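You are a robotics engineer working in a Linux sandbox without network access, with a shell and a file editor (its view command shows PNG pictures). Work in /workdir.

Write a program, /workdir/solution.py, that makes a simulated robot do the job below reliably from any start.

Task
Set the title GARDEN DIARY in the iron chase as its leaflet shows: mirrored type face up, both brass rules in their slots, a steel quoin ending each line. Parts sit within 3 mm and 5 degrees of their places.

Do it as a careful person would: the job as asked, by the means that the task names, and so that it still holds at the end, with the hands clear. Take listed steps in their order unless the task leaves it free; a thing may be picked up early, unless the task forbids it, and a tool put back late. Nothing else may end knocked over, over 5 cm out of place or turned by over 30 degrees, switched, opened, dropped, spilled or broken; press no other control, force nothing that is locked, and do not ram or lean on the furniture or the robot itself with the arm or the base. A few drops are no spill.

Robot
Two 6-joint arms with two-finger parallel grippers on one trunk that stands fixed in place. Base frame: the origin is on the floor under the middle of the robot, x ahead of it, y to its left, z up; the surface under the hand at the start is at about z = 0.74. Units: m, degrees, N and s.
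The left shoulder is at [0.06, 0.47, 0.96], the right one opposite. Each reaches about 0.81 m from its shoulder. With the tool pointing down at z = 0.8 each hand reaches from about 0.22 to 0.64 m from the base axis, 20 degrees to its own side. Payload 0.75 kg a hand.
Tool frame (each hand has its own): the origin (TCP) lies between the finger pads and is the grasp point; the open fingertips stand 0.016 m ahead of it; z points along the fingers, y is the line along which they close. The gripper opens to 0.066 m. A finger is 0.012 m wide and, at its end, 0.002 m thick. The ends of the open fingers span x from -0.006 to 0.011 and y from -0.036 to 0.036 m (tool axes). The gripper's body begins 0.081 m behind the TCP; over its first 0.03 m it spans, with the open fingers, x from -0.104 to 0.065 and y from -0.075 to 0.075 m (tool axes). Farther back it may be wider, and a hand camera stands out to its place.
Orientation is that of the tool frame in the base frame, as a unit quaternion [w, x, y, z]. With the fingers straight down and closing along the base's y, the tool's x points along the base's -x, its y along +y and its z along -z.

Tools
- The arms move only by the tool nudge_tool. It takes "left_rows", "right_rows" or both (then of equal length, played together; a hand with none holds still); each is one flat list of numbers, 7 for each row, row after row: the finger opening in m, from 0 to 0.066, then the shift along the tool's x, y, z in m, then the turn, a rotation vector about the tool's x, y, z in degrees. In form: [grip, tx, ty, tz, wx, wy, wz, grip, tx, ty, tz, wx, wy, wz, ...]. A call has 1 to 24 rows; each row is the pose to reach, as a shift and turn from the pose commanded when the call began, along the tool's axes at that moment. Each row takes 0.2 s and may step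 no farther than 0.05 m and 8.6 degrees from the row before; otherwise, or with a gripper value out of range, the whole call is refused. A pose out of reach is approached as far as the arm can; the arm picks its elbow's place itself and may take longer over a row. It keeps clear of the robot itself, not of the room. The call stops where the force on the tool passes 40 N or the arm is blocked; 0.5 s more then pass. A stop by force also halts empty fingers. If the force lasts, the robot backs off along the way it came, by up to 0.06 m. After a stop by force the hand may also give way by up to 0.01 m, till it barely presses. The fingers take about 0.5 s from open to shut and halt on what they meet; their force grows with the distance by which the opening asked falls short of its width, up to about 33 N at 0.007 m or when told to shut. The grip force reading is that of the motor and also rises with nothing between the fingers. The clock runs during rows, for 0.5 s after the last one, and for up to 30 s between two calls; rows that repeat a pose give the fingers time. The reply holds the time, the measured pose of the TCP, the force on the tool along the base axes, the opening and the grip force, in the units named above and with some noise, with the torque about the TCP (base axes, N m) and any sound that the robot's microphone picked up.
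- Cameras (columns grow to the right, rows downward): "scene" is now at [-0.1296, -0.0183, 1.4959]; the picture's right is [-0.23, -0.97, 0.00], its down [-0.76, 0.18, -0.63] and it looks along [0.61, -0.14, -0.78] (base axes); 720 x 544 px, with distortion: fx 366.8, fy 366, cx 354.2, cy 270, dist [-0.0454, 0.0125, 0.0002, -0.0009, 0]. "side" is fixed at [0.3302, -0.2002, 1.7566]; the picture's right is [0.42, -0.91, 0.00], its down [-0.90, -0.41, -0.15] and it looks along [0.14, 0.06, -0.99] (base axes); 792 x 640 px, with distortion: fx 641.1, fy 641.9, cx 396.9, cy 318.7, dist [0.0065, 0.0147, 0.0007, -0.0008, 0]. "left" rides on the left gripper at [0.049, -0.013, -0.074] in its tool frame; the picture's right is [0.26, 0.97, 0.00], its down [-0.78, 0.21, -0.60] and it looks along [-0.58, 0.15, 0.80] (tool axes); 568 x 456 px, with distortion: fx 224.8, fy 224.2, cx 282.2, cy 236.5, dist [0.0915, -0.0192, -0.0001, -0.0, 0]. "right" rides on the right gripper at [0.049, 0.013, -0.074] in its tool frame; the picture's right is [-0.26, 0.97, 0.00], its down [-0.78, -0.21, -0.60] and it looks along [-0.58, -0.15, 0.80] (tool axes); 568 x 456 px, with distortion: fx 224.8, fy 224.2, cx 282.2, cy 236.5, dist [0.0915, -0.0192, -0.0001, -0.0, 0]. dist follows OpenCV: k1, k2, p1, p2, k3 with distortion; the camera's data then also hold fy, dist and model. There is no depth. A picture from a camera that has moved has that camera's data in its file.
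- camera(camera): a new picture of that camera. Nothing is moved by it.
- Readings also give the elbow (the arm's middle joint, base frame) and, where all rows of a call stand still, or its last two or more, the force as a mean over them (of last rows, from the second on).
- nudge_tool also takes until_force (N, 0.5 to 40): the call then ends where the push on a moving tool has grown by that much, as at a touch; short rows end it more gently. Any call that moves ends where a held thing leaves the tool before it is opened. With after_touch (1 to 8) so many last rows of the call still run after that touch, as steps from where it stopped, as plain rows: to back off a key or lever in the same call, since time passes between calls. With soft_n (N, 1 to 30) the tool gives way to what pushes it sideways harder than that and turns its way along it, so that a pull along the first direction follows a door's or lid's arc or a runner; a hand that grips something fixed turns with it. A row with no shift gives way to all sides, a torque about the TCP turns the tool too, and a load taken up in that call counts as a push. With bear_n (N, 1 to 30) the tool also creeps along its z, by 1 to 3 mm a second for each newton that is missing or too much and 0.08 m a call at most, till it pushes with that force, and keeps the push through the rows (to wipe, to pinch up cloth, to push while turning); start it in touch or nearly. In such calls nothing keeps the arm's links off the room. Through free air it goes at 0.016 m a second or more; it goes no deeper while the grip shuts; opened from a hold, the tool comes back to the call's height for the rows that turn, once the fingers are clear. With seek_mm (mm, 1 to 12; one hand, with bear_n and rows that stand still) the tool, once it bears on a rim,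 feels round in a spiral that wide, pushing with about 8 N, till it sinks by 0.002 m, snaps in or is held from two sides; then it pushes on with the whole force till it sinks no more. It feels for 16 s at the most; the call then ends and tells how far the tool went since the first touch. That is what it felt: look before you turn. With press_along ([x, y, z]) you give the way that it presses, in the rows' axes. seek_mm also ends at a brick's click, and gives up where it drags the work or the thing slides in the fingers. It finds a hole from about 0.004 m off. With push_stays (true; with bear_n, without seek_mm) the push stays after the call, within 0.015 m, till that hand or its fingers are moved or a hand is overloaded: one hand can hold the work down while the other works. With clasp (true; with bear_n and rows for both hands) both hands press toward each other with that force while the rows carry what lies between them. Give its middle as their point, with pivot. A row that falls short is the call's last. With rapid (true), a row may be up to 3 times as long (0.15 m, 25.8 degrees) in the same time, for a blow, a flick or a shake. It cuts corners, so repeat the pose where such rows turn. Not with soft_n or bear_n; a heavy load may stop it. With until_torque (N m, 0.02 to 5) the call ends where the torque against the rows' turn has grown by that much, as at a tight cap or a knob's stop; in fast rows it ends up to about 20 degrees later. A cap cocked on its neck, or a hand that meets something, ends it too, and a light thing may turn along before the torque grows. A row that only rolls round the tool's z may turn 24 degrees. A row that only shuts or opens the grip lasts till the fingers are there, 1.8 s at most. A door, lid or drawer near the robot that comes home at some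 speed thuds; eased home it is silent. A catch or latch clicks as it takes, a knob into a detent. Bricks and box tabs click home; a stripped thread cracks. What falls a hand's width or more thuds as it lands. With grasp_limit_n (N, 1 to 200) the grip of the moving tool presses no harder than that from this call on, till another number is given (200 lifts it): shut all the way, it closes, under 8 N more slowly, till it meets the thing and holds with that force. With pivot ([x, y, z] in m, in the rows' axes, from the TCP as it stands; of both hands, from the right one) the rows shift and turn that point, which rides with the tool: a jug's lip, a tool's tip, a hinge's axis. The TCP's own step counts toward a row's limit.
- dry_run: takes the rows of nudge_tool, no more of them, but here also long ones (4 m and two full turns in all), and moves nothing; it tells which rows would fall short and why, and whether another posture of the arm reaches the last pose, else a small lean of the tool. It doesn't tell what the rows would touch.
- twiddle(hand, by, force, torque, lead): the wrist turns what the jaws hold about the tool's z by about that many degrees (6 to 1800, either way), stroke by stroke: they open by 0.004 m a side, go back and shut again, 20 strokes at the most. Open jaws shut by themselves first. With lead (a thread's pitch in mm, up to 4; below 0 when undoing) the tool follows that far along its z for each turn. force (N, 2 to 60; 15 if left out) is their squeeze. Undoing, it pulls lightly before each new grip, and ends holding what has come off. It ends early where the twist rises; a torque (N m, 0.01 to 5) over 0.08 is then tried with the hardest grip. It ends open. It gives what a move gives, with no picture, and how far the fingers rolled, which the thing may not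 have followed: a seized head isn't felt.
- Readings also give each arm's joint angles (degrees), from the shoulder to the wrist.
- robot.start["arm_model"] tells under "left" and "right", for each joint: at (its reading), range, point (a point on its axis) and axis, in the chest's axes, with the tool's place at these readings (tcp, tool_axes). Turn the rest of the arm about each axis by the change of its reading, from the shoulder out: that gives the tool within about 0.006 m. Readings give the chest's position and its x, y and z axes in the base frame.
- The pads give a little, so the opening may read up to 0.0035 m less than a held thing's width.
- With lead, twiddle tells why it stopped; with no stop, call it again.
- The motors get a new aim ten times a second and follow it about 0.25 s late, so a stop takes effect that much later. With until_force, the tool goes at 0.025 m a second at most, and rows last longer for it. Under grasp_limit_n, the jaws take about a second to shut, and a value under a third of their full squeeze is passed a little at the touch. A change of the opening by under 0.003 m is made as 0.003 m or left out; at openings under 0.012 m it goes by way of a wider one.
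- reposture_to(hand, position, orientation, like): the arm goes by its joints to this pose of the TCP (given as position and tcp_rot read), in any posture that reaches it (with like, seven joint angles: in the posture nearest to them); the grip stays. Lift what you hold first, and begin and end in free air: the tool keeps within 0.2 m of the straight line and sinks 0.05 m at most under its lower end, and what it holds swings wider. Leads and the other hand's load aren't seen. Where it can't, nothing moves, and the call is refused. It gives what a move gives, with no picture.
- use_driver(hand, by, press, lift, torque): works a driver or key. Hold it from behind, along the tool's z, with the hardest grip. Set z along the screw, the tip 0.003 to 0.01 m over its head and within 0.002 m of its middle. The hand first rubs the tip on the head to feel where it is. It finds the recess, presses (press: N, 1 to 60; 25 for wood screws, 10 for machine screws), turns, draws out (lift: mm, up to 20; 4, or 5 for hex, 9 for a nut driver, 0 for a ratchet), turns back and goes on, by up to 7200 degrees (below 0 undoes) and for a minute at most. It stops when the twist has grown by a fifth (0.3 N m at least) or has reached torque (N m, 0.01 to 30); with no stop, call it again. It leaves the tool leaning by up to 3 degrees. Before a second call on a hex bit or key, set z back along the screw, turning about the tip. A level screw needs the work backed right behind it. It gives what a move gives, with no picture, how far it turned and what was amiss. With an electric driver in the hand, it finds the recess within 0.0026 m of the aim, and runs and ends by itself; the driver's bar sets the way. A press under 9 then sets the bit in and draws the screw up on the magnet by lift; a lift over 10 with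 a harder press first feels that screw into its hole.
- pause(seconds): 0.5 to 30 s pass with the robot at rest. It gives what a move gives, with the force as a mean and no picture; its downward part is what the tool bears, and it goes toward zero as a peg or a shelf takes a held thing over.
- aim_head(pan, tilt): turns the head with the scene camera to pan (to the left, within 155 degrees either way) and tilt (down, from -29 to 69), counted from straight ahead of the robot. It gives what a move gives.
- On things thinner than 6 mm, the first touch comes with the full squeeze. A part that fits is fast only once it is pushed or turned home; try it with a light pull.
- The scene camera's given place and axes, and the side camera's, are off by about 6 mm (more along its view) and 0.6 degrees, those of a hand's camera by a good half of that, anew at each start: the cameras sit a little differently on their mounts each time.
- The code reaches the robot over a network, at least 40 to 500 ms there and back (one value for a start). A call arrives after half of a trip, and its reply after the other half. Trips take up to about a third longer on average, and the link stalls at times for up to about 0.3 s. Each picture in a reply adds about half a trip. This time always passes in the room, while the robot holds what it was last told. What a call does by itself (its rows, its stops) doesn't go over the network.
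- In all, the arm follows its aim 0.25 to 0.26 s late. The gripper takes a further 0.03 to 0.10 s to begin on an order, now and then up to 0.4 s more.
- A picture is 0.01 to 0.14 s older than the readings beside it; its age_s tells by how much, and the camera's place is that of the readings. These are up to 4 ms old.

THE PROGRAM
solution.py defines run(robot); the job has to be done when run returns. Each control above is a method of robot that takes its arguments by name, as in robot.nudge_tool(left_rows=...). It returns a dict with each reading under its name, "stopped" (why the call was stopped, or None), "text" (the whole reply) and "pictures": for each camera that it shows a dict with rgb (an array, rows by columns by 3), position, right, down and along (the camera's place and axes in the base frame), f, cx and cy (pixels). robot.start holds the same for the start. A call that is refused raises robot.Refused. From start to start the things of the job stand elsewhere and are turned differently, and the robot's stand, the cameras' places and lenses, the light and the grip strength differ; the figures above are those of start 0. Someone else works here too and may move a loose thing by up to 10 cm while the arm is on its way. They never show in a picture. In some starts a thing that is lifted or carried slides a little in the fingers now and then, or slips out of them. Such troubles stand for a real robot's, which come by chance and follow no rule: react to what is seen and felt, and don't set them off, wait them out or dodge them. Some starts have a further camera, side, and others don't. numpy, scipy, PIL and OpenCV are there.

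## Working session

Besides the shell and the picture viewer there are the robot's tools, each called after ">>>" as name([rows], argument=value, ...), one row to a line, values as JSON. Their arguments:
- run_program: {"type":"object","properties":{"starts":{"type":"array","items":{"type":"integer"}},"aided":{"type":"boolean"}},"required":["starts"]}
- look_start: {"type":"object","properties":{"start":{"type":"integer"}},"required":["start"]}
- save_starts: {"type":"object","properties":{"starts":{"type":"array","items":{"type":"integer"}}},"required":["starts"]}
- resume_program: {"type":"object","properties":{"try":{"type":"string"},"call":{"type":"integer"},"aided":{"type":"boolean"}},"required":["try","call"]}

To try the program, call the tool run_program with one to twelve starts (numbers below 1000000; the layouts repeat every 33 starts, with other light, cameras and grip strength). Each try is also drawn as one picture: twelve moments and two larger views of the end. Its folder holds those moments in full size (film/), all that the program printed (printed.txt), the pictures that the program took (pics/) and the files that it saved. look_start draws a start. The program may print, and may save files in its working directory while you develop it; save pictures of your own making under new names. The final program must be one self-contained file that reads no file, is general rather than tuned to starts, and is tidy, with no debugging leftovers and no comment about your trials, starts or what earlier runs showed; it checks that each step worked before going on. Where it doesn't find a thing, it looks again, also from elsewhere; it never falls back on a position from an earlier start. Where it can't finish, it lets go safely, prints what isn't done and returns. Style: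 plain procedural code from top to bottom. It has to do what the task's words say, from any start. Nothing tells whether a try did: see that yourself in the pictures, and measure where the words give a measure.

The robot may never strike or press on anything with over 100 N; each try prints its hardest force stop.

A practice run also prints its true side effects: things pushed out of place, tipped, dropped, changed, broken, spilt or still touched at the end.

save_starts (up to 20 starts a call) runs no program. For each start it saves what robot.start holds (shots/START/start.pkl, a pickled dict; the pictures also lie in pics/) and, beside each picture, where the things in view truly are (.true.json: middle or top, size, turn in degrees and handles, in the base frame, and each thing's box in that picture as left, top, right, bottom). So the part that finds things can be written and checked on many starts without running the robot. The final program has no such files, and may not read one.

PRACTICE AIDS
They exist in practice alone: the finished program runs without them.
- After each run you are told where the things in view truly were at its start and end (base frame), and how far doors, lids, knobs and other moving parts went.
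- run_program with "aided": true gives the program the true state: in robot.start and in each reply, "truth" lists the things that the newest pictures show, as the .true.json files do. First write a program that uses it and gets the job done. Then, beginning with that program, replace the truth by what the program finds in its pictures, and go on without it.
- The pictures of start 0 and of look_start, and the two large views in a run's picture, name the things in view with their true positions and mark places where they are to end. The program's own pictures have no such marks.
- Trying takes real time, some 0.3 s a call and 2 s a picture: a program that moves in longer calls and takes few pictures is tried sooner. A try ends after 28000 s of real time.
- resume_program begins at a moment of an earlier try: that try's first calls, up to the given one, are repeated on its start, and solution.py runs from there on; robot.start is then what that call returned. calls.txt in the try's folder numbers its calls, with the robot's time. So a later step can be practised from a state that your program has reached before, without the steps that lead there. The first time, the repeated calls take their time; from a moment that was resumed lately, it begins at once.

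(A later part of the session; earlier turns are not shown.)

```bash
cd /workdir && cat src/00_head.py src/10_geometry.py src/20_models.py src/40_arm.py
```

```text
"""Sets the title GARDEN DIARY in the iron chase: mirrored type, two brass rules and two steel quoins.

The head camera finds the chase and the trays. Each arm calibrates itself on the type that its own camera sees.
The right hand draws the chase into its reach and sets every part; what it cannot reach, a hand first brings to a
clear spot on the table. Lengths are in metres and angles in degrees, except joint angles and twists (radians).
"""
import functools
import itertools

import cv2
import numpy as np
from scipy.ndimage import binary_closing, binary_opening, gaussian_filter1d, label, maximum_filter, median_filter
from scipy.optimize import least_squares
from scipy.spatial.transform import Rotation

# The title as the leaflet shows it. Mirrored type runs from the right end of a line to the left.
LINES = (("G", "A", "R", "D", "E", "N", "quoin"), ("leaf", "D", "I", "A", "R", "Y", "leaf", "quoin"))

# The parts' bodies (along the line, across it, height) and the outlines of their reliefs in tenths of a millimetre.
WIDTHS = {"G": 0.0244, "A": 0.0275, "R": 0.0199, "D": 0.0229, "E": 0.0183, "N": 0.0261, "I": 0.0129, "Y": 0.0215,
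          "leaf": 0.0170, "quoin": 0.0220}
QUOINS = {"quoin": (0.022, 0.032, 0.021), "upended quoin": (0.021, 0.022, 0.032)}
RULES = {"rule": (0.150, 0.008, 0.023), "fallen rule": (0.150, 0.023, 0.008)}
TUMBLED = {f"{how} {kind}": size for kind, width in WIDTHS.items() if kind != "quoin" for how, size in (
    ("fallen", (0.0206, 0.032, width)), ("upended", (0.0206, width, 0.032)), ("overturned", (width, 0.032, 0.023)))}
SIZE = {**{kind: (width, 0.032, 0.0206) for kind, width in WIDTHS.items()}, **QUOINS, **RULES, **TUMBLED}
LETTERS = tuple("GARDENIY")
EITHER_WAY = ("N", "I", "leaf", *QUOINS, *RULES, *TUMBLED)   # these look the same after a half turn
RELIEF = 0.0024
GLYPHS = {
    "G": "-84 121 -59 131 -25 139 24 137 65 121 94 89 110 42 113 -19 100 -75 77 -107 51 -127 13 -137 -40 -135 -91 "
         "-121 -92 -35 -111 -26 -110 -11 -15 -11 -15 -26 -41 -33 -40 -109 -19 -115 6 -114 28 -105 45 -83 59 -42 60 "
         "23 51 70 31 104 -5 115 -42 109 -66 93 -69 61 -85 58",
    "A": "-26 138 26 138 109 -113 126 -122 126 -137 54 -137 57 -122 84 -115 63 -48 -25 -48 -47 -115 -23 -122 -20 "
         "-137 -127 -137 -127 -123 -109 -115 / 17 87 57 -23 -18 -23",
    "R": "-15 137 87 137 89 121 69 111 69 -113 87 -122 88 -137 8 -137 11 -121 30 -115 29 -21 10 -25 -34 -137 -89 "
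         "-137 -86 -121 -69 -114 -29 -19 -52 8 -60 47 -58 88 -45 118 / 30 113 29 1 -5 5 -19 28 -20 86 -8 109",
    "D": "-17 137 101 137 103 122 78 110 78 -113 101 -121 103 -136 -23 -137 -58 -123 -84 -97 -101 -43 -103 32 -91 "
         "82 -75 106 -52 126 / 29 113 29 -113 -13 -113 -34 -99 -47 -69 -51 -18 -50 34 -44 65 -33 89 -11 108",
    "E": "-70 138 80 138 79 121 59 112 59 -113 79 -122 81 -138 -78 -137 -81 -60 -69 -61 -58 -112 15 -113 16 -10 "
         "-27 -10 -34 -39 -46 -41 -46 44 -34 44 -28 16 16 15 15 112 -50 111 -58 67 -70 67",
    "N": "-117 137 -37 136 -39 120 -68 112 -67 -34 43 136 121 137 118 120 92 111 91 -115 117 -123 117 -138 38 -137 "
         "42 -123 70 -115 69 75 -68 -135 -90 -139 -89 111 -117 121",
    "I": "-53 135 50 137 49 119 27 112 27 -116 49 -122 49 -137 -52 -137 -50 -122 -25 -114 -25 111 -50 120",
    "Y": "-97 139 -32 138 -35 122 -55 112 -16 5 23 112 1 121 0 139 93 140 96 122 77 113 21 -27 21 -112 48 -121 52 "
         "-137 -55 -138 -52 -121 -25 -113 -24 -27 -77 111 -97 123",
    "leaf": "0 133 47 70 67 -1 47 -74 0 -135 -46 -72 -64 0 -45 71",
}

# The chase: distances from its middle, and heights over the table.
OUTER, INNER = (0.0960, 0.0799), (0.0820, 0.0668)
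CHANNEL, SLOT, SLOT_END = (0.01105, 0.0438), (0.0581, 0.0668), 0.0757
BED, STRIP, FRAME = 0.006, 0.0157, 0.016
TABLE, TABLE_EDGE = 0.74, 0.23
SLAB = (0.198, 0.772, 0.829)   # what the arms stand on, with a margin: its front, underside and top
TRAY, TRAY_FLOOR, TRAY_RIM = (0.290, 0.228), 0.004, 0.011

# Rough colours, as (top, side) for the solids. The sides of steel mirror the ground.
TABLE_COLOUR, TRAY_COLOUR, SHADE = (195, 150, 90), (105, 68, 45), (115, 85, 48)
BOXWOOD, INK, GREEN = ((200, 160, 95), (125, 92, 46)), ((70, 66, 62), (40, 35, 30)), ((70, 120, 55), (35, 60, 28))
STEEL, BRASS = ((190, 186, 180), None), ((175, 125, 32), (78, 42, 8))
IRON, FURNITURE = ((75, 72, 68), (26, 25, 23)), ((130, 82, 52), (50, 28, 14))
BED_COLOURS = ((185, 178, 160), (40, 40, 40))

# A finger in the tool's frame, y counted outward from the opening: five points round the outline of its end
# (inner face, tip, back), and points that enclose the rest of it.
FINGER_END = np.array([[-10.0, 2.3, -10.0], [-1.05, -0.1, 15.6], [8.9, -0.1, 15.6], [8.9, 2.0, 15.6], [14.1, 12.8, -10.0]]) / 1000
FINGER_ROOT = np.array([[-34, 7, -75], [22, 6, -48], [22, 30, -48], [22, 30, -75], [22, 6, -75]]) / 1000
KNUCKLE = np.array([[x, y, z] for x in (-5, 29) for y in (5, 30) for z in (-42, -62)]) / 1000
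CAMERA_BROW = np.array([[66, y, -61] for y in range(-36, 37, 12)]) / 1000   # the camera's foremost edge
HAND_BODY = np.array([[x, y, z] for x in (-104, -60, -20, 20, 65) for y in (-75, -35, 0, 35, 75) for z in (-81, -111)]) / 1000
PINCH = np.array([0.004, 0.0, 0.0156])   # the middle between the fingertips' edges
OPEN = 0.066

HANDS = ("right", "left")
PARK = {"right": (0.28, -0.48, 1.01), "left": (0.30, 0.45, 1.0)}    # out of the head camera's way
ASIDE = {"right": (0.36, -0.38, 0.88), "left": (0.34, 0.30, 0.92)}   # out of the other hand's way
CARRY = TABLE + 0.068   # height of the fingertips between two places
HOVER = 0.035           # how far over a grasp the hand takes its last look
GRIP_HEIGHT = 0.0132    # fingertips over the foot of a held part
DOWN = np.diag([-1.0, 1.0, -1.0, 1.0])   # fingers straight down, the camera on the robot's side

ARMS = {}    # for each hand: its model, its calibration and its present state
WORLD = {}   # the robot, and what is known of the table
# ---------------------------------------------------------------- geometry

def turn(vector):
    """Rotation matrix of a rotation vector in radians."""
    return cv2.Rodrigues(np.array(vector, float))[0]


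def about(axis, degrees):
    return turn(np.eye(3)["xyz".index(axis)] * np.radians(degrees))


def pose(rotation=np.eye(3), position=(0, 0, 0)):
    T = np.eye(4)
    T[:3, :3], T[:3, 3] = rotation, position
    return T


def shift(x=0.0, y=0.0, z=0.0):
    return pose(position=(x, y, z))


def spin(axis, degrees):
    return pose(about(axis, degrees))


def flat(x, y, z, yaw=0.0):
    return pose(about("z", yaw), (x, y, z))


def yaw_of(T):
    return np.degrees(np.arctan2(T[1, 0] - T[0, 1], T[0, 0] + T[1, 1]))


def lean_of(T):
    return np.degrees(np.arccos(np.clip(T[2, 2], -1, 1)))


def wrap(degrees, period=360.0):
    return (degrees + period / 2) % period - period / 2


def inverse(T):
    return pose(T[:3, :3].T, -T[:3, :3].T @ T[:3, 3])


def apply(T, points):
    return np.asarray(points) @ T[:3, :3].T + T[:3, 3]


def twist(T):
    """A pose as six numbers: its shift and its rotation vector."""
    return np.r_[T[:3, 3], Rotation.from_matrix(T[:3, :3]).as_rotvec()]


def untwist(six):
    return pose(turn(six[3:]), six[:3])


def apart(A, B):
    """Distance between two poses, seen from above."""
    return np.linalg.norm(A[:2, 3] - B[:2, 3])


def squared_up(matrix):
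    u, _, v = np.linalg.svd(matrix)
    return u @ v


def project(view, points):
    """Pixels of points that are given in the camera's frame."""
    depth = np.maximum(points[..., 2], 1e-4)
    x, y = points[..., 0] / depth, points[..., 1] / depth
    k1, k2, p1, p2, k3 = view["dist"]
    r2 = np.minimum(x * x + y * y, 3.5)
    scale = 1 + r2 * (k1 + r2 * (k2 + r2 * k3))
    return np.stack([view["f"] * (x * scale + 2 * p1 * x * y + p2 * (r2 + 2 * x * x)) + view["cx"],
                     view["fy"] * (y * scale + 2 * p2 * x * y + p1 * (r2 + 2 * y * y)) + view["cy"]], -1)


def rays(view, pixels):
    """Directions of pixels in the camera's frame."""
    lens = np.array([[view["f"], 0, view["cx"]], [0, view["fy"], view["cy"]], [0, 0, 1]])
    plane = cv2.undistortPointsIter(np.array(pixels, float).reshape(-1, 1, 2), lens, np.array(view["dist"], float),
                                    None, None, (cv2.TERM_CRITERIA_COUNT, 10, 0)).reshape(-1, 2)
    return np.c_[plane, np.ones(len(plane))]


def sample(image, pixels, outside=0):
    pixels = pixels.astype(np.float32)
    return cv2.remap(image, pixels[..., 0], pixels[..., 1], cv2.INTER_LINEAR, borderValue=outside)
# ---------------------------------------------------------------- models of the things

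def block(low, high, colours, relief=None):
    """A box with a top and a side colour; a relief is a box cut to the outline of a glyph."""
    low, high = np.array(low, float), np.array(high, float)
    return dict(T=shift(*(low + high) / 2), half=(high - low) / 2, colours=colours, relief=relief)


def placed(model, T):
    return [dict(box, T=T @ box["T"]) for box in model]


def glyph_outlines(kind):
    return [np.array(loop.split(), float).reshape(-1, 2) * 1e-4 for loop in GLYPHS[kind].split("/")]


@functools.cache
def glyph_stencil(kind):
    """The glyph as a picture of 0.1 mm pixels, indexed by [y, x], its middle at [200, 200]."""
    loops = [np.round(loop * 1e4 + 200).astype(np.int32) for loop in glyph_outlines(kind)]
    return cv2.fillPoly(np.zeros((401, 401), np.uint8), loops, 1)


def part_model(kind):
    """A part's frame has its origin in the middle of the foot, x along the line and y toward the glyph's head."""
    x, y, z = SIZE[kind]
    body = block([-x / 2, -y / 2, 0], [x / 2, y / 2, z], STEEL if kind in QUOINS else BRASS if kind in RULES else BOXWOOD)
    if kind not in GLYPHS:
        return [body]
    return [body, block([-x / 2, -y / 2, z], [x / 2, y / 2, z + RELIEF], GREEN if kind == "leaf" else INK, kind)]


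def chase_model():
    """The chase's frame has its origin on the table under its middle, x along the lines and y toward the first line."""
    model = [block([-INNER[0], -INNER[1], 0], [*INNER, BED], BED_COLOURS),
             block([-INNER[0], -CHANNEL[0], 0], [INNER[0], CHANNEL[0], STRIP], FURNITURE),
             block([INNER[0], -OUTER[1], 0], [*OUTER, FRAME], IRON),
             block([-INNER[0], INNER[1], 0], [INNER[0], OUTER[1], FRAME], IRON),
             block([-INNER[0], CHANNEL[1], 0], [INNER[0], SLOT[0], STRIP], FURNITURE),
             block([SLOT_END, SLOT[0], 0], [INNER[0], SLOT[1], STRIP], FURNITURE),
             block([-INNER[0], SLOT[0], 0], [-SLOT_END, SLOT[1], STRIP], FURNITURE)]
    return model + placed(model[2:], spin("z", 180))


def tray_model():
    return [block([-TRAY[0] / 2, -TRAY[1] / 2, 0], [TRAY[0] / 2, TRAY[1] / 2, TRAY_RIM], (TRAY_COLOUR, TRAY_COLOUR))]


def cast(eye, directions, model, ground):
    """The colours that rays from the eye meet in a model, and after how many of their lengths."""
    nearest = np.full(len(directions), np.inf)
    colours = np.tile(np.array(ground, float), (len(directions), 1))
    for box in model:
        start, along = apply(inverse(box["T"]), eye), directions @ box["T"][:3, :3] + 1e-12
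        middle, reach = -start / along, box["half"] / np.abs(along)
        entries = middle - reach
        entry, leave = entries.max(1), (middle + reach).min(1)
        hit = np.flatnonzero((entry < leave) & (entry > 0) & (entry < nearest))
        side = entries[hit, 2] < entry[hit]
        if box["relief"]:
            depths = np.linspace(entry[hit], leave[hit], 5)
            cells = np.round((start[:2] + depths[..., None] * along[hit, :2]) * 1e4).astype(int) + 200
            inside = glyph_stencil(box["relief"])[cells[..., 1], cells[..., 0]] > 0
            hit, side = hit[inside.any(0)], (side | ~inside[0])[inside.any(0)]
        nearest[hit] = entry[hit]
        top, flank = box["colours"]
        colours[hit] = np.where(side[:, None], flank or 0.7 * np.array(ground), top)
    return colours, nearest


def edge_points(model, spacing):
    """Points along all edges of a model, and the edges' directions there."""
    points, directions = [], []
    for box in model:
        x, y, z = box["half"]
        loops = glyph_outlines(box["relief"]) if box["relief"] else [np.array([[x, y], [-x, y], [-x, -y], [x, -y]])]
        edges = [([*a, level], [*b, level]) for loop in loops for a, b in zip(loop, np.roll(loop, 1, 0)) for level in (z, -z)]
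        if not box["relief"]:
            edges += [([*corner, z], [*corner, -z]) for corner in loops[0]]
        for a, b in apply(box["T"], np.array(edges)):
            length = np.linalg.norm(b - a)
            count = int(length / spacing + 0.3)
            points += [a + (b - a) * (i + 0.5) / count for i in range(count)]
            directions += [(b - a) / length] * count
    return np.array(points), np.array(directions)


# ---------------------------------------------------------------- fitting a model to a picture

PROFILE = 3.0   # pixels on each side of an edge that are compared


def brightness(colours):
    return np.log(colours[..., 0] + 25)


def greyness(colours):
    """High on iron, steel and ink, low on wood."""
    return (colours[..., 2] + 8) / (colours[..., 0] + 8)


def inkiness(colours):
    """High on a type's relief and low on its body, also where the ink glares or the picture is too bright."""
    return greyness(colours) - colours[..., 0] / 120


def goldenness(colours):
    return (colours[..., 1] - colours[..., 2]) / (colours[..., 1] + 15)


def yellowness(colours):
    """High on brass, also where it glares."""
    return np.maximum(goldenness(colours), (colours[..., 1] - 150) / 130)


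def outlined(colours, model):
    """What shows a model's edges best: its colours, or of a metal, which mirrors the room, only the hue."""
    hue = {BRASS: yellowness, STEEL: greyness}.get(model[0]["colours"])
    return colours if hue is None else 300 * np.maximum(hue(colours), 0)[..., None]


def match_edges(view, T, edges, scene, ground, reach):
    """Finds a model's visible edges within reach pixels of where the pose T (in the camera's frame) puts them.

    Returns the indices of the points sought, which of them were found, their pixels and the edges' normals there."""
    points, directions = edges
    seen = apply(T, points)
    pixels = project(view, seen)
    along = project(view, apply(T, points + 1e-4 * directions)) - pixels
    along /= np.linalg.norm(along, axis=1, keepdims=True) + 1e-12
    normals = np.c_[-along[:, 1], along[:, 0]]
    back = inverse(T)

    def across(keep, offsets):
        return pixels[keep, None] + np.asarray(offsets)[None, :, None] * normals[keep, None]

    def expected(keep, offsets):
        colours, depths = cast(back[:3, 3], rays(view, across(keep, offsets)) @ back[:3, :3].T, scene, ground)
        return outlined(colours.reshape(len(keep), -1, 3), scene), depths.reshape(len(keep), -1)

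    keep = np.flatnonzero((seen[:, 2] > 0.02) & (np.hypot(seen[:, 0], seen[:, 1]) < 1.7 * seen[:, 2]))
    if len(keep):
< truncated lines 317-349 >
..., agree & False, np.zeros((6, 6))
            break

        def misses(T):
            return ((project(view, apply(T, points)) - pixels) * normals).sum(1)

        for _ in range(5):
            miss = misses(T)
            slope = np.stack([(misses(T @ untwist(step)) - miss) / 1e-5 for step in np.eye(6) * 1e-5], 1)
            spread = max(0.6, 0.4 * (reach - 1), 1.5 * np.median(np.abs(miss)))
            weight = 1 / (1 + (miss / spread) ** 2) ** 2 / spread ** 2
            information = slope.T @ (slope * weight[:, None])
            T = T @ untwist(-np.linalg.solve(information + prior, slope.T @ (weight * miss) + prior @ twist(inverse(guess) @ T)))
        agree[agree] = np.abs(misses(T)) < 0.8
    return dict(T=T, information=information, points=edges[0][sought], directions=edges[1][sought], agree=agree,
                count=int(agree.sum()), share=agree.sum() / max(1, len(agree)))


def share_of(fit, chosen):
    """The share of some of a fit's points that agree; a handful counts for little."""
    return fit["agree"][chosen].sum() / (chosen.sum() + 2)
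# ---------------------------------------------------------------- the arms

JOINTS = [0, 1, 3, 4, 5, 6]   # the six real ones among the seven readings


def camera_pose(picture):
    return pose(squared_up(np.array([picture["right"], picture["down"], picture["along"]]).T), picture["position"])


def set_up_arm(start, hand):
    model = start["arm_model"][hand]
    chest = pose(squared_up(np.array(start["chest axes"]).T), start["chest position"])
    axes = np.array(model["axis"])[JOINTS] @ chest[:3, :3].T
    zero = np.radians(model["at"])[JOINTS]
    home = chest @ pose(squared_up(np.array(model["tool_axes"]).T), model["tcp"])
    mount = inverse(home) @ camera_pose(start["pictures"][hand])
    ARMS[hand] = dict(points=apply(chest, np.array(model["point"])[JOINTS]), zero=zero, home=home,
                      axes=axes / np.linalg.norm(axes, axis=1, keepdims=True), given_mount=mount,
                      mount=mount, offsets=np.zeros(6), sense=np.sign(axes[0, 2]), q=zero, aim=home,
                      opening=OPEN, gap=start[hand + "_finger_gap"], load=None)


def forward(arm, q):
    """The tool's pose at the joint angles q, and its Jacobian."""
    T, axes, points = np.eye(4), [], []
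    for axis, point, angle in zip(arm["axes"], arm["points"], q - arm["zero"]):
        axes.append(T[:3, :3] @ axis)
        points.append(apply(T, point))
        rotation = turn(axis * angle)
        T = T @ pose(rotation, point - rotation @ point)
    T = T @ arm["home"]
    return T, np.vstack([np.cross(axes, T[:3, 3] - np.array(points)).T, np.array(axes).T])


def backward(arm, T, q):
    """The joint angles near q that bring the tool to T, or as near as they can."""
    for _ in range(25):
        here, jacobian = forward(arm, q)
        miss = np.r_[T[:3, 3] - here[:3, 3], Rotation.from_matrix(T[:3, :3] @ here[:3, :3].T).as_rotvec()]
        if np.abs(miss).max() < 1e-6:
            break
        step = np.linalg.solve(jacobian.T @ jacobian + 1e-6 * np.eye(6), jacobian.T @ miss)
        q = q + step * min(1, 0.4 / np.abs(step).max())
        q[2] = max(q[2], 0.3)
    return q


def tool_pose(hand):
    """Where the tool truly is."""
    arm = ARMS[hand]
    return forward(arm, arm["q"] + arm["offsets"])[0]


def from_shoulder(hand, point):
    """Distance and bearing of a point from a shoulder, seen from above."""
    x, y = np.asarray(point)[:2] - ARMS[hand]["points"][0, :2]
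    return np.hypot(x, y), np.degrees(np.arctan2(y, x))


def posture(hand, T):
    """The joint readings at which the tool is truly at T, with the elbow up."""
    arm = ARMS[hand]
    bearing = from_shoulder(hand, T[:3, 3])[1]
    usual = [arm["sense"] * bearing, 35, 70, 0, 75, arm["sense"] * (bearing - yaw_of(T @ DOWN))]
    q = backward(arm, T, np.radians(usual)) - arm["offsets"]
    q[5] = wrap(q[5], 2 * np.pi)
    return q


def clear_of_room(T):
    """Whether a hand at this pose keeps off the wall and off the robot's slab."""
    fingers = [finger_points(piece, side, 0.05) for piece in (FINGER_END, FINGER_ROOT, KNUCKLE) for side in (-1, 1)]
    x, y, z = apply(T, np.vstack([*fingers, CAMERA_BROW, HAND_BODY])).T
    return y.min() > WORLD["wall"] + 0.025 and not np.any((x < SLAB[0]) & (SLAB[1] < z) & (z < SLAB[2]))


def reachable(hand, T, spare=0.0):
    """Whether the arm takes this pose freely and well inside its joints' ranges; spare is a further margin in degrees."""
    arm = ARMS[hand]
    if from_shoulder(hand, T[:3, 3] - 0.2 * T[:3, 2])[0] > 0.62 or not clear_of_room(T):
        return False
    q = posture(hand, T)
    met = np.linalg.norm(forward(arm, q + arm["offsets"])[0][:3, 3] - T[:3, 3]) < 1e-3
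    _, shoulder, elbow, twisted, bent, rolled = np.degrees(q)
    return bool(met and shoulder < 67 - spare and 34 + 2 * spare < elbow < 150 and abs(twisted) < 100
                and 15 < bent < 122 and abs(rolled) < 171 - 2 * spare)


def passable(hand, poses):
    """Whether the arm takes these poses one after the other without having to unwind its wrist."""
    return all(reachable(hand, T, -2) for T in poses) and np.ptp([posture(hand, T)[5] for T in poses]) < np.pi


def lag_limits(hand, q):
    """How far the joints rest from their aims: after turning forward, and after turning back."""
    reach = from_shoulder(hand, forward(ARMS[hand], q)[0][:3, 3])[0]
    return np.radians([[-0.18, 0.35, -0.3, -0.2, -0.25, -0.25], [0.18, 0.4 + 3.3 * reach, 0.45, 0.2, 0.25, 0.3]])


def take_readings(reply):
    for hand, arm in ARMS.items():
        w, x, y, z = reply[hand + "_tcp_rot"]
        read = pose(Rotation.from_quat([x, y, z, w]).as_matrix(), reply[hand + "_position"])
        arm["q"] = backward(arm, read, np.radians(reply[hand + "_joint angles"])[JOINTS])
        arm["gap"] = reply[hand + "_finger_gap"]


def send(hand, aims):
    """Plays the motors' aims as rows. Returns whether all of them ran."""
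    arm = ARMS[hand]
    steps, last = [], arm["aim"]
    for aim in aims:
        step = twist(inverse(last) @ aim)
        count = int(max(np.linalg.norm(step[:3]) / 0.048, np.linalg.norm(step[3:]) / np.radians(8.2))) + 1
        steps += [last @ untwist(step * (i + 1) / count) for i in range(count)]
        last = aim
    for first in range(0, len(steps), 20):
        chunk = steps[first:first + 20]
        rows = [[arm["opening"], *twist(inverse(arm["aim"]) @ aim) * np.repeat([1, 180 / np.pi], 3)] for aim in chunk]
        reply = WORLD["robot"].nudge_tool(**{hand + "_rows": np.ravel(rows).tolist()})
        take_readings(reply)
        arm["aim"] = chunk[-1]
        if reply["stopped"] or "short by" in reply["text"]:
            arm["aim"] = forward(arm, arm["q"])[0]
            return False
    return True


def line_to(hand, begin, target, stride):
    """Postures along a straight line from the posture begin to a true pose, the wrist's joints turning evenly."""
    arm = ARMS[hand]
    begin, end = begin + arm["offsets"], posture(hand, target) + arm["offsets"]
    stages = [forward(arm, q)[0] for q in np.linspace(begin, end, 5)]
    swing = sum(np.linalg.norm(twist(inverse(a) @ b)[3:]) for a, b in zip(stages, stages[1:]))
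    origin, goal = stages[0][:3, 3], target[:3, 3]
    count = int(max(np.linalg.norm(goal - origin) / stride, np.degrees(swing) / 7.6)) + 1
    return [backward(arm, pose(forward(arm, q)[0][:3, :3], position), q) - arm["offsets"]
            for q, position in zip(np.linspace(begin, end, count + 1), np.linspace(origin, goal, count + 1))][1:]


def move(hand, *targets, opening=None, stride=0.035, dwell=0):
    """Takes the tool through the true poses given, leading each joint by its friction. Returns whether it ran on."""
    arm = ARMS[hand]
    if opening is not None:
        arm["opening"] = float(np.clip(opening, 0, OPEN))
    path = [arm["q"]]
    for target in targets:
        path += line_to(hand, path[-1], target, stride)
    led = np.ptp(path, axis=0) > np.radians(0.1)
    lag, aims = arm["q"] - backward(arm, arm["aim"], arm["q"]), []
    for before, q in zip(path, path[1:]):
        lag = np.clip(lag - 25 * (q - before) * led, *lag_limits(hand, q))
        aims.append(forward(arm, q - lag)[0])
    aims = aims or [arm["aim"]]
    return send(hand, aims + aims[-1:] * dwell)


def off_by(hand, T):
    """How far the tool is from a pose, a degree counted as 1.2 mm."""
    miss = twist(inverse(T) @ tool_pose(hand))
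    return max(np.linalg.norm(miss[:3]), 0.07 * np.linalg.norm(miss[3:]))


def learn_aim(hand, T):
    """After a move through free air to T: what it missed by tells where the motors truly aim."""
    arm = ARMS[hand]
    miss = arm["q"] - posture(hand, T)
    arm["aim"] = forward(arm, backward(arm, arm["aim"], arm["q"]) + miss - 0.4 * np.clip(miss, -0.01, 0.01))[0]


def settle(hand, T, tolerance):
    """Brings the tool to rest at T, each time from above, so that friction acts alike. Returns whether it is there."""
    for _ in range(4):
        if not move(hand, *(shift(z=z) @ T for z in (0.02, 0.02, 0.015, 0.01, 0.006, 0.003, 0))) or off_by(hand, T) > 0.007:
            return False
        learn_aim(hand, T)
        if off_by(hand, T) < tolerance:
            break
    return off_by(hand, T) < 2 * tolerance


def lifted(T):
    """A pose raised, if need be, to the height at which the fingers pass over everything on the table."""
    return shift(z=max(0, CARRY + 0.0004 * (180 - lean_of(T)) - apply(T, PINCH)[2])) @ T


def travel(hand, T, opening=None):
    """Goes up, over and down to a pose in free air, once the other hand is aside. Returns whether it got there."""
    if WORLD["working"] not in (hand, None):
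        park(WORLD["working"], ASIDE)
    WORLD["working"] = hand
    for _ in range(3):
        up, over = lifted(tool_pose(hand)), lifted(T)
        if not move(hand, up, up, over, over, T, opening=opening, dwell=1):
            return False
        learn_aim(hand, T)
        if off_by(hand, T) < 0.012:
            return True
    return False


def park(hand, place=PARK):
    travel(hand, shift(*place[hand]) @ DOWN)
    WORLD["working"] = None


# ---------------------------------------------------------------- the cameras

def look(camera):
    """A new picture, with the camera's best known pose T and the pixels that show the room."""
    view = dict(WORLD["robot"].camera(camera=camera)["pictures"][camera], camera=camera)
    view["image"] = view["rgb"].astype(np.float32)
    if camera in ARMS:
        arm = ARMS[camera]
        arm["q"] = view["q"] = backward(arm, camera_pose(view) @ inverse(arm["given_mount"]), arm["q"])
        view["gap"] = arm["gap"]
        return aligned(view)
    return dict(view, T=camera_pose(view), open=np.ones(view["rgb"].shape[:2], np.uint8))


def aligned(view):
    """A hand's picture under the arm's present calibration."""
    arm = ARMS[view["camera"]]
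    return dict(view, T=forward(arm, view["q"] + arm["offsets"])[0] @ arm["mount"],
                open=past_fingers(view, arm["mount"], view["gap"], 2))


def measure_mount(views):
    """Finds the camera's place on its hand from the outline of the fingers. Returns whether that outline was met."""
    arm, view = ARMS[views[0]["camera"]], views[0]
    light = np.log(cv2.GaussianBlur(np.max([v["image"].max(2) for v in views], 0), (0, 0), 0.7) + 40)
    points, ahead, inside = [], [], []
    for side in (-1, 1):
        corners = finger_points(FINGER_END, side, view["gap"])
        for a, b, shares in ((0, 1, np.linspace(0.05, 0.92, 10)), (1, 2, np.linspace(0.25, 0.75, 6)), (4, 3, np.linspace(0.3, 0.92, 10))):
            points += [corners[a] + share * (corners[b] - corners[a]) for share in shares]
            ahead += [corners[a] + (share + 0.01) * (corners[b] - corners[a]) for share in shares]
            inside += [corners.mean(0)] * len(shares)

    def pixels(error, points):
        return project(view, apply(inverse(arm["given_mount"] @ untwist(error)), points))

    def outward(error):
        at = pixels(error, points)
        normals = (pixels(error, ahead) - at) @ [[0, 1], [-1, 0]]
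        return at, normals * (np.sign(((at - pixels(error, inside)) * normals).sum(1)) / np.linalg.norm(normals, axis=1))[:, None]

    def contrast(error):
        at, normals = outward(error)
        return np.diff(sample(light, at[:, None] + np.array([-4, 4])[:, None] * normals[:, None])).sum()

    error = max((np.r_[offset, 0, 0, 0] for offset in itertools.product(np.arange(-0.016, 0.017, 0.002), repeat=3)), key=contrast)
    leeway = np.array([0.003, 0.003, 0.005, 0.005, 0.005, 0.005])
    for reach in (12, 8, 5, 3):
        at, normals = outward(error)
        steps = np.arange(-reach, reach + 0.1, 0.25)
        slope = gaussian_filter1d(sample(light, at[:, None] + steps[None, :, None] * normals[:, None]), 2, axis=1, order=1)
        found = at + steps[slope.argmax(1), None] * normals
        error = least_squares(lambda e: np.r_[((pixels(e, points) - found) * normals).sum(1), e / leeway], error,
                              x_scale=leeway, loss="cauchy", f_scale=max(1, reach / 4)).x
    met = np.mean(np.abs(((pixels(error, points) - found) * normals).sum(1)) < 1) > 0.75
    if met:
        arm["mount"] = arm["given_mount"] @ untwist(error)
    return met


def calibrate(hand, sightings):
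    """Fits the joints' zero errors so that each upright landmark stands at one place in all pictures.

    A sighting is (view, fit, name of the landmark, height of its foot). Returns the typical miss in metres."""
    arm = ARMS[hand]
    names = sorted({name for _, _, name, _ in sightings})
    first = {name: view["T"] @ fit["T"] for view, fit, name, _ in sightings}
    floor = np.diag(np.square([0.0004] * 3 + [0.004] * 3))
    weights = [np.linalg.cholesky(np.linalg.inv(4 * np.linalg.inv(fit["information"] + np.eye(6)) + floor)).T
               for _, fit, _, _ in sightings]

    def misses(x):
        mount = arm["mount"] @ untwist(x[6:12])
        cameras = {id(view): view for view, _, _, _ in sightings}
        cameras = {key: forward(arm, view["q"] + x[:6])[0] @ mount for key, view in cameras.items()}
        places = dict(zip(names, x[12:].reshape(-1, 3)))
        return [twist(inverse(cameras[id(view)] @ fit["T"]) @ flat(*places[name][:2], z, np.degrees(places[name][2])))
                for view, fit, name, z in sightings]

    leeway = np.r_[np.radians([2.5] * 6), 0.0004, 0.0004, 0.0006, 0.004, 0.004, 0.004]
    x = np.r_[arm["offsets"], np.zeros(6), np.ravel([[*first[name][:2, 3], np.radians(yaw_of(first[name]))] for name in names])]
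    for loss in ("soft_l1", "cauchy"):
        x = least_squares(lambda x: np.r_[np.ravel([w @ m for w, m in zip(weights, misses(x))]), x[:12] / leeway], x,
                          loss=loss, f_scale=2.0, x_scale="jac", max_nfev=30).x
    typical = np.median(np.linalg.norm(np.array(misses(x))[:, :2], axis=1))
    arm["offsets"], arm["mount"] = x[:6], arm["mount"] @ untwist(x[6:12])
    return typical
```

```bash
cd /workdir && cat src/30_find.py src/50_survey.py
```

```text
# ---------------------------------------------------------------- finding things in a picture

def grid(xs, ys, z):
    return np.stack([*np.meshgrid(xs, ys), np.full((len(ys), len(xs)), z)], -1)


def overhead(view, xs, ys, z):
    """A level plane as seen from straight above, indexed by [y, x], and where the picture shows it."""
    points = apply(inverse(view["T"]), grid(xs, ys, z))
    pixels = project(view, points)
    shown = (sample(view["open"], pixels) > 0) & (np.hypot(points[..., 0], points[..., 1]) < 1.7 * points[..., 2])
    return sample(view["image"], pixels), shown


@functools.cache
def templates(kind, step):
    """A thing from above at many turns: its feature, the turns, the patterns and the weights of their pixels."""
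    if kind == "chase":
        model, feature, rim, turns = chase_model(), greyness, 0.012, np.arange(0, 180, 3.0)
    elif kind == "tray":
        model, feature, rim, turns = tray_model(), brightness, 0.024, np.arange(0, 180, 3.0)
    elif kind in GLYPHS:
        model, feature, rim, turns = part_model(kind), inkiness, -0.0003, np.arange(0, 360, 10.0)
    elif kind in TUMBLED:
        model, feature, rim, turns = part_model(kind), brightness, 0.005, np.arange(0, 180, 7.5)
    elif kind in QUOINS:
        model, feature, rim, turns = part_model(kind), greyness, 0.006, np.arange(0, 180, 7.5)
    else:
        model, feature, rim, turns = part_model(kind), yellowness, 0.010, np.arange(0, 180, 2.0)
    half = np.max([np.abs(box["T"][:2, 3]) + box["half"][:2] for box in model], 0) + rim
    radius = int(np.linalg.norm(half) / step) + 1
    fine = np.arange(-3 * radius, 3 * radius + 1) * step / 3
    points = grid(fine, fine, 0.0)
    colours = cast(np.array([0, 0, 10.0]), points.reshape(-1, 3) - [0, 0, 10.0], model, SHADE if kind in TUMBLED else TABLE_COLOUR)[0]
    weight = (np.abs(points[..., :2]) < half).all(-1).astype(np.float32)
    if kind == "chase":
        weight[(colours.reshape(points.shape) == BED_COLOURS[0]).all(-1) & (np.abs(points[..., 1]) < SLOT[0])] = 0
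    pattern = feature(colours.reshape(points.shape)).astype(np.float32)
    both = cv2.GaussianBlur(np.dstack([pattern * weight, weight]), (0, 0), 1.6)
    cells = grid(fine[::3], fine[::3], 0.0)
    turned = np.array([sample(both, (cells @ about("z", yaw))[..., :2] * 3 / step + 3 * radius) for yaw in turns])
    weights = (turned[..., 1] > 0.75).reshape(len(turns), -1).astype(np.float32)
    patterns = (turned[..., 0] / np.maximum(turned[..., 1], 0.1)).reshape(len(turns), -1)
    patterns = (patterns - (patterns * weights).sum(1, keepdims=True) / weights.sum(1, keepdims=True)) * weights
    return feature, turns, patterns / np.linalg.norm(patterns, axis=1, keepdims=True), weights


def scan(view, kind, xs, ys, z, least):
    """Template search on a level plane. Returns the local best matches as (score, kind, x, y, yaw), best first."""
    feature, turns, patterns, weights = templates(kind, round(xs[1] - xs[0], 5))
    colours, shown = overhead(view, xs, ys, z)
    if not shown.any():
        return []
    image = feature(colours)
    image = np.where(shown, image - np.median(image[shown]), 0).astype(np.float32)
    size = int(round(patterns.shape[1] ** 0.5))
    if kind in GLYPHS:
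        shown &= cv2.blur(image ** 2, (size // 2, size // 2)) - cv2.blur(image, (size // 2, size // 2)) ** 2 > 0.1 ** 2
    elif kind in TUMBLED:
        shown &= image > cv2.blur(image, (size, size)) + 0.02
    elif kind in SIZE:
        shown &= image > 0.18
    rows, columns = np.nonzero(shown)
    windows = np.lib.stride_tricks.sliding_window_view(np.pad(image, size // 2), (size, size))
    best, which, area = np.zeros(image.shape), np.zeros(image.shape, int), weights.sum(1)
    for first in range(0, len(rows), 1000):
        at = rows[first:first + 1000], columns[first:first + 1000]
        patches = windows[at].reshape(len(at[0]), -1)
        variance = patches ** 2 @ weights.T - (patches @ weights.T) ** 2 / area
        score = patches @ patterns.T / np.sqrt(np.maximum(variance, 0) + area * 0.03 ** 2)
        best[at], which[at] = score.max(1), score.argmax(1)
    peaks = np.argwhere((best > least) & (best == maximum_filter(best, max(5, size // 3))))
    return sorted(((best[i, j], kind, xs[j], ys[i], turns[which[i, j]]) for i, j in peaks), reverse=True)


def finger_points(points, side, opening):
    return (points + [0, opening / 2, 0]) * [1, side, 1]


def past_fingers(view, mount, opening, margin):
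    """The pixels of a hand's camera that its fingers leave free."""
    free = np.ones(view["rgb"].shape[:2], np.uint8)
    for side in (-1, 1):
        for piece in (np.vstack([FINGER_END, FINGER_ROOT]), KNUCKLE):
            corners = apply(inverse(mount), finger_points(piece, side, opening))
            lines = np.linspace(corners[:, None], corners[None], 6).reshape(-1, 3)
            cv2.fillConvexPoly(free, cv2.convexHull(project(view, lines).round().astype(np.int32)), 0)
    return cv2.erode(free, np.ones((2 * margin + 1,) * 2, np.uint8), borderValue=0)
# ---------------------------------------------------------------- what lies where

class Trouble(Exception):
    """The job cannot go on."""


def within(T, half, points, margin=0.0):
    """Which points lie over a rectangle of the given half sizes at the pose T."""
    local = (np.asarray(points)[..., :2] - T[:2, 3]) @ T[:2, :2]
    return (np.abs(local) < np.asarray(half)[:2] + margin).all(-1)


def ground_at(point):
    """Height and colour of what a loose part stands on."""
    if any(within(tray, np.array(TRAY) / 2, point) for tray in WORLD["trays"].values()):
        return TABLE + TRAY_FLOOR, TRAY_COLOUR
    return TABLE, TABLE_COLOUR


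def chase_in(view, wood):
    """The empty chase in the head's picture, turned so that its lighter strip lies along the second line, or None."""
    but_paper = dict(view, open=cv2.erode((view["image"][..., 2] < 0.75 * wood[0]).astype(np.uint8), np.ones((3, 3))))
    for _, _, x, y, yaw in scan(but_paper, "chase", np.arange(0.25, 0.8, 0.005), np.arange(-0.55, 0.35, 0.005), TABLE + FRAME, 0.4)[:3]:
        fit = fit_model(view, inverse(view["T"]) @ flat(x, y, TABLE, yaw), chase_model(),
                        (0.01, 0.01, 0.002, 0.005, 0.005, 0.1), (4, 2), spacing=0.005)
        strips = grid(np.linspace(-0.07, 0.07, 29), np.array([1, -1]) * (CHANNEL[1] + SLOT[0]) / 2, STRIP)
        first, second = np.median(brightness(sample(view["image"], project(view, apply(fit["T"], strips)))), axis=1)
        if fit["share"] > 0.6 and 0.04 < abs(first - second) < 0.5:
            T = view["T"] @ fit["T"]
            return flat(*T[:2, 3], TABLE, yaw_of(T) + 180 * (first > second))
    return None


def trays_in(view, wood):
    """The two trays in the head's picture, the right one first."""
    only_wood = dict(view, open=(greyness(cv2.blur(view["image"], (3, 3))) < 1.45 * greyness(wood)).astype(np.uint8))
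    matches = scan(only_wood, "tray", np.arange(0.15, 0.9, 0.008), np.arange(-0.8, 0.5, 0.008), TABLE + 0.008, 0.45)[:2]
    fits = [view["T"] @ fit_model(view, inverse(view["T"]) @ flat(x, y, TABLE, yaw), tray_model(), (0.01, 0.01, 0.0005, 0.002, 0.002, 0.1),
                                  (6, 3), spacing=0.005)["T"] for _, _, x, y, yaw in sorted(matches, key=lambda match: match[3])]
    return [flat(*T[:2, 3], TABLE, yaw_of(T)) for T in fits]


def wall_in(view, wood):
    """The y at which the table ends at the wall on the right."""
    ys = np.arange(-0.45, -0.9, -0.004)
    table, shown = overhead(view, np.arange(0.27, 0.75, 0.01), ys, TABLE)
    return ys[np.argmax(np.mean(shown & (goldenness(table) > goldenness(wood) - 0.09), axis=1) < 0.15)]


def look_over_table():
    """Finds the chase, the trays and the wall with the head's camera."""
    for pan, tilt in ((-12, 50), (-25, 55), (5, 55), (-12, 40), (-12, 62)):
        WORLD["robot"].aim_head(pan=pan, tilt=tilt)
        view = look("scene")
        wood = np.median(overhead(view, np.arange(0.245, 0.29, 0.005), np.arange(-0.45, 0.2, 0.005), TABLE)[0], axis=(0, 1))
        chase, trays, wall = chase_in(view, wood), trays_in(view, wood), wall_in(view, wood)
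        if chase is not None and len(trays) == 2 and wall < trays[0][1, 3] - TRAY[1] / 2:
            WORLD.update(chase=chase, trays=dict(zip(HANDS, trays)), wall=wall)
            return
    raise Trouble("the chase and the two trays were not found")


def fit_part(view, kind, T, rough=False, expected=False):
    """Measures a loose part near the pose T. The leeway is wide while the arm is not calibrated.

    A plain wooden block shows faintly on the table, so less of it has to agree where it is expected."""
    leeway = (0.01, 0.01, 0.008, 0.07, 0.07, 0.2) if rough else (0.01, 0.01, 0.002, 0.008, 0.008, 0.2)
    reaches = (14, 8, 3, 2) if kind in RULES else (6, 3, 2)
    ground = SHADE if kind in TUMBLED else ground_at(T[:3, 3])[1]
    length, width, height = SIZE[kind]
    models = [part_model(kind)]
    if kind in QUOINS:   # its foot is chamfered, so one that has tumbled looks narrower or wider
        models += [[block([-x / 2, -width / 2, 0], [x / 2, width / 2, height], STEEL)] for x in (0.016, 0.0186, 0.02, 0.021, 0.0235)]
    fit = max((fit_model(view, inverse(view["T"]) @ T, model, leeway, reaches, ground=ground) for model in models),
              key=lambda fit: fit["share"])
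    share = fit["share"]
    if kind in GLYPHS:
        share = (share + share_of(fit, fit["points"][:, 2] > height + RELIEF / 2)) / 2
    top = grid(np.linspace(-0.47, 0.47, 29) * length, np.array([-0.3, 0, 0.3]) * width, height)
    top = sample(view["image"], project(view, apply(fit["T"], top)))
    if kind in RULES:   # a bright grain of the table has a rule's outline, and a rule's side looks like a fallen one
        ends = share_of(fit, np.abs(fit["directions"][:, 0]) < 0.1)
        fit["sure"] = share > 0.5 and fit["count"] > 70 and np.percentile(goldenness(top), 90) > 0.5 and (kind == "rule" or ends > 0.4)
    elif kind in TUMBLED:
        plain = np.median(goldenness(top)) > 0.18 and np.std(brightness(top)) < 0.1
        fit["sure"] = plain and share > (0.64 if expected else 0.84) and fit["count"] > 40
    elif kind in QUOINS:
        grey = np.percentile(goldenness(top[:, 6:-6]), 85) < 0.22
        fit["sure"] = grey and share > (0.72 if kind == "quoin" else 0.6) and fit["count"] > 47
    else:
        fit["sure"] = share > 0.72 and fit["count"] > 70
    fit["merit"] = fit["count"] * share ** 4 * (0.5 if kind == "upended quoin" else 1)   # a quoin's top looks like its side
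    return fit


def family(kind):
    """What a part is, however it lies."""
    return kind.split()[-1]


def kinds_with(sought):
    """The kinds of part that are always looked for, and the sought one also in the ways it may lie once it has tumbled."""
    return [kind for kind in SIZE if kind in RULES or family(kind) in (kind, sought)]


def parts_in(view, kinds, rough=False, near=None):
    """The loose parts in a hand's picture, or only those near a known part, as (kind, fit)."""
    half, middle, spots = 0.24, view["T"], []
    if near is not None:
        half, middle, spots = 0.11, near["T"], [[(1, near["kind"], *near["T"][:2, 3], yaw_of(near["T"]))]]
    xs, ys = (np.arange(-half, half, 0.002) + at for at in middle[:2, 3])
    matches = [match for kind in kinds for match in scan(view, kind, xs, ys, TABLE + SIZE[kind][2] + 0.003, 0.7 if kind in GLYPHS else 0.6)]
    for match in sorted(matches, reverse=True):
        wanted = near is None or apart(middle, shift(*match[2:4])) < (0.04 if match[1] in RULES else 0.02)
        if wanted and not within(WORLD["chase"], OUTER, match[2:4], 0.0):
            spot = next((s for s in spots if np.hypot(*np.subtract(s[0][2:4], match[2:4])) < 0.012), None)
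            spots.append([match]) if spot is None else spot.append(match)
    found = []
    for spot in spots:
        tried = [match for match in spot if match[1] not in TUMBLED][:4] + [match for match in spot if match[1] in TUMBLED][:4]
        fits = [(kind, fit_part(view, kind, flat(x, y, ground_at((x, y))[0], yaw), rough, near is not None and near["kind"] in TUMBLED))
                for _, kind, x, y, yaw in tried]
        found += sorted((f for f in fits if f[1]["sure"]), key=lambda f: f[1]["merit"])[-1:]
    found.sort(key=lambda f: -f[1]["count"])
    return [f for i, f in enumerate(found)
            if all(np.linalg.norm(f[1]["T"][:3, 3] - other[1]["T"][:3, 3]) > 0.015 for other in found[:i])]


def upright(T):
    return flat(*T[:2, 3], ground_at(T[:3, 3])[0], yaw_of(T))


def forget(part):
    WORLD["loose"] = [other for other in WORLD["loose"] if other is not part]


def note_part(kind, T, merit=np.inf):
    """Enters a part in the list of loose ones, unless something else has been seen better in that place."""
    rivals = [p for p in WORLD["loose"] if apart(p["T"], T) < (0.06 if p["kind"] in RULES and kind in RULES else 0.014)]
    if any(rival["merit"] > merit for rival in rivals):
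        return None
    for rival in rivals:
        forget(rival)
    usual = yaw_of(rivals[0]["T"]) if rivals else yaw_of(T) if merit == np.inf else -90
    if kind in EITHER_WAY and abs(wrap(yaw_of(T) - usual)) > 90:
        T = T @ spin("z", 180)
    WORLD["loose"].append(dict(kind=kind, T=T, merit=min(merit, 1000)))
    return WORLD["loose"][-1]


def note_parts_in(view, sought=None):
    """Notes the parts in a picture, but no plain block where close looks have twice shown none: the table's grain can mimic one."""
    for kind, fit in parts_in(view, kinds_with(sought)):
        T = upright(view["T"] @ fit["T"])
        if kind not in TUMBLED or sum(p["kind"] == kind and apart(p["T"], T) < 0.01 for p in WORLD["missed"]) < 2:
            note_part(kind, T, fit["merit"])


def viewpoint(hand, point, yaw, lean=0.0, distance=0.2):
    """A reachable pose from which the hand's camera sees a point clear of the fingers, or None."""
    bearing = from_shoulder(hand, point)[1]
    sight = ARMS[hand]["mount"] @ shift(0, -0.55 * distance, 0.835 * distance)
    for more in (0, 10, 20, 30, 40):
        rotation = (spin("z", bearing) @ spin("y", -lean - more) @ spin("z", yaw - bearing) @ DOWN)[:3, :3]
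        T = pose(rotation, np.asarray(point) - rotation @ sight[:3, 3])
        T[2, 3] = max(T[2, 3], 0.82 + 0.001 * abs(lean + more))
        if T[0, 3] < 0.62 and reachable(hand, T, 2):
            return T
    return None


def survey(hand):
    """Looks at the hand's tray from several sides and calibrates the arm on the letters there. Returns the pictures."""
    tray = WORLD["trays"][hand][:3, 3] + [0, 0, 0.025]
    bearing = from_shoulder(hand, tray)[1]
    views, sightings = [], []
    for attempt in range(3):
        stations = ((-0.05, 0.04, -100, 0, 0.19), (-0.03, -0.05, -70, 15, 0.21), (-0.09, 0.0, -20, -10, 0.17),
                    (0.03, 0.0, 0, 25, 0.23), (-0.03, 0.0, 30, 0, 0.24), (-0.03, 0.06, 75, 18, 0.19), (-0.05, -0.04, 110, 0, 0.19))
        for x, y, yaw, lean, distance in stations:
            T = viewpoint(hand, tray + [x + 0.04 * attempt, y, 0], bearing + yaw + 15 * attempt, lean, distance)
            if T is not None and travel(hand, T, OPEN):
                views.append(look(hand))
        if not views or not measure_mount(views):
            continue
        sightings = [(view, fit, kind, TABLE + TRAY_FLOOR) for view in map(aligned, views)
                     for kind, fit in parts_in(view, LETTERS, rough=True)
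                     if within(WORLD["trays"][hand], np.array(TRAY) / 2, (view["T"] @ fit["T"])[:3, 3], 0.02)]
        if len(sightings) >= 12 and calibrate(hand, sightings) < 0.0012 + 0.0005 * attempt:
            return views
    raise Trouble(f"the {hand} arm could not be calibrated")


def match_arms(left_views):
    """Corrects the shoulders' zeros, which one arm cannot tell alone, so that both arms see a letter in one place."""
    letters = [(kind, (view["T"] @ fit["T"])[:3, 3]) for view in map(aligned, left_views) for kind, fit in parts_in(view, LETTERS)]
    for _, point in sorted(letters, key=lambda letter: from_shoulder("right", letter[1])[0])[:12:4]:
        T = viewpoint("right", point + [0, 0, 0.023], from_shoulder("right", point)[1])
        if T is None or not travel("right", T, OPEN):
            continue
        view = look("right")
        seen = [(kind, (view["T"] @ fit["T"])[:3, 3]) for kind, fit in parts_in(view, LETTERS)]
        pairs = [(a, b) for kind, a in letters for other, b in seen if kind == other and np.linalg.norm(a - b) < 0.04]
        if pairs:
            middle = np.mean(pairs, axis=(0, 1))
            swings = [np.cross(ARMS[hand]["axes"][0], middle - ARMS[hand]["points"][0])[:2] for hand in HANDS]
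            angles = np.linalg.solve(np.transpose(swings), np.median([a - b for a, b in pairs], axis=0)[:2])
            ARMS["right"]["offsets"][0] += angles[0]
            ARMS["left"]["offsets"][0] -= angles[1]
            return


def measure_tray(hand, views):
    """Corrects the rough place of a hand's tray, which the head's camera gave, by that hand's pictures."""
    tray, leeway = WORLD["trays"][hand], (0.015, 0.015, 0.0005, 0.002, 0.002, 0.03)
    fits = [fit_model(view, inverse(view["T"]) @ tray, tray_model(), leeway, (24, 12, 5, 3), spacing=0.005) for view in views]
    middles = [(view["T"] @ fit["T"])[:2, 3] for view, fit in zip(views, fits) if fit["count"] > 30]
    if len(middles) >= 3:
        WORLD["trays"][hand] = flat(*np.median(middles, axis=0), TABLE, yaw_of(tray))


def known(kind):
    """The loose parts of a kind, the nearest to the right arm first."""
    return sorted((p for p in WORLD["loose"] if family(p["kind"]) == kind), key=lambda p: from_shoulder("right", p["T"][:3, 3])[0])


def search(kind, wanted, near, radius=1.0):
    """Looks over the table, outward from a point, till so many loose parts of a kind are known."""
    spots = [(near[0], near[1], yaw) for yaw in (0, 90, -90)]
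    spots += [(x, y, yaw) for yaw in (0, 70) for x in np.arange(0.26, 0.75, 0.12) for y in np.arange(-0.6, 0.4, 0.15)]
    for x, y, yaw in sorted(spots, key=lambda s: np.hypot(s[0] - near[0], s[1] - near[1]) + 0.3 * (s[2] == 70)):
        if len(known(kind)) >= wanted:
            return
        hand = min(HANDS, key=lambda hand: from_shoulder(hand, (x, y))[0])
        T = viewpoint(hand, (x, y, TABLE + 0.023), from_shoulder(hand, (x, y))[1] + yaw)
        if np.hypot(x - near[0], y - near[1]) < radius and T is not None and travel(hand, T, OPEN):
            note_parts_in(look(hand), kind)
```

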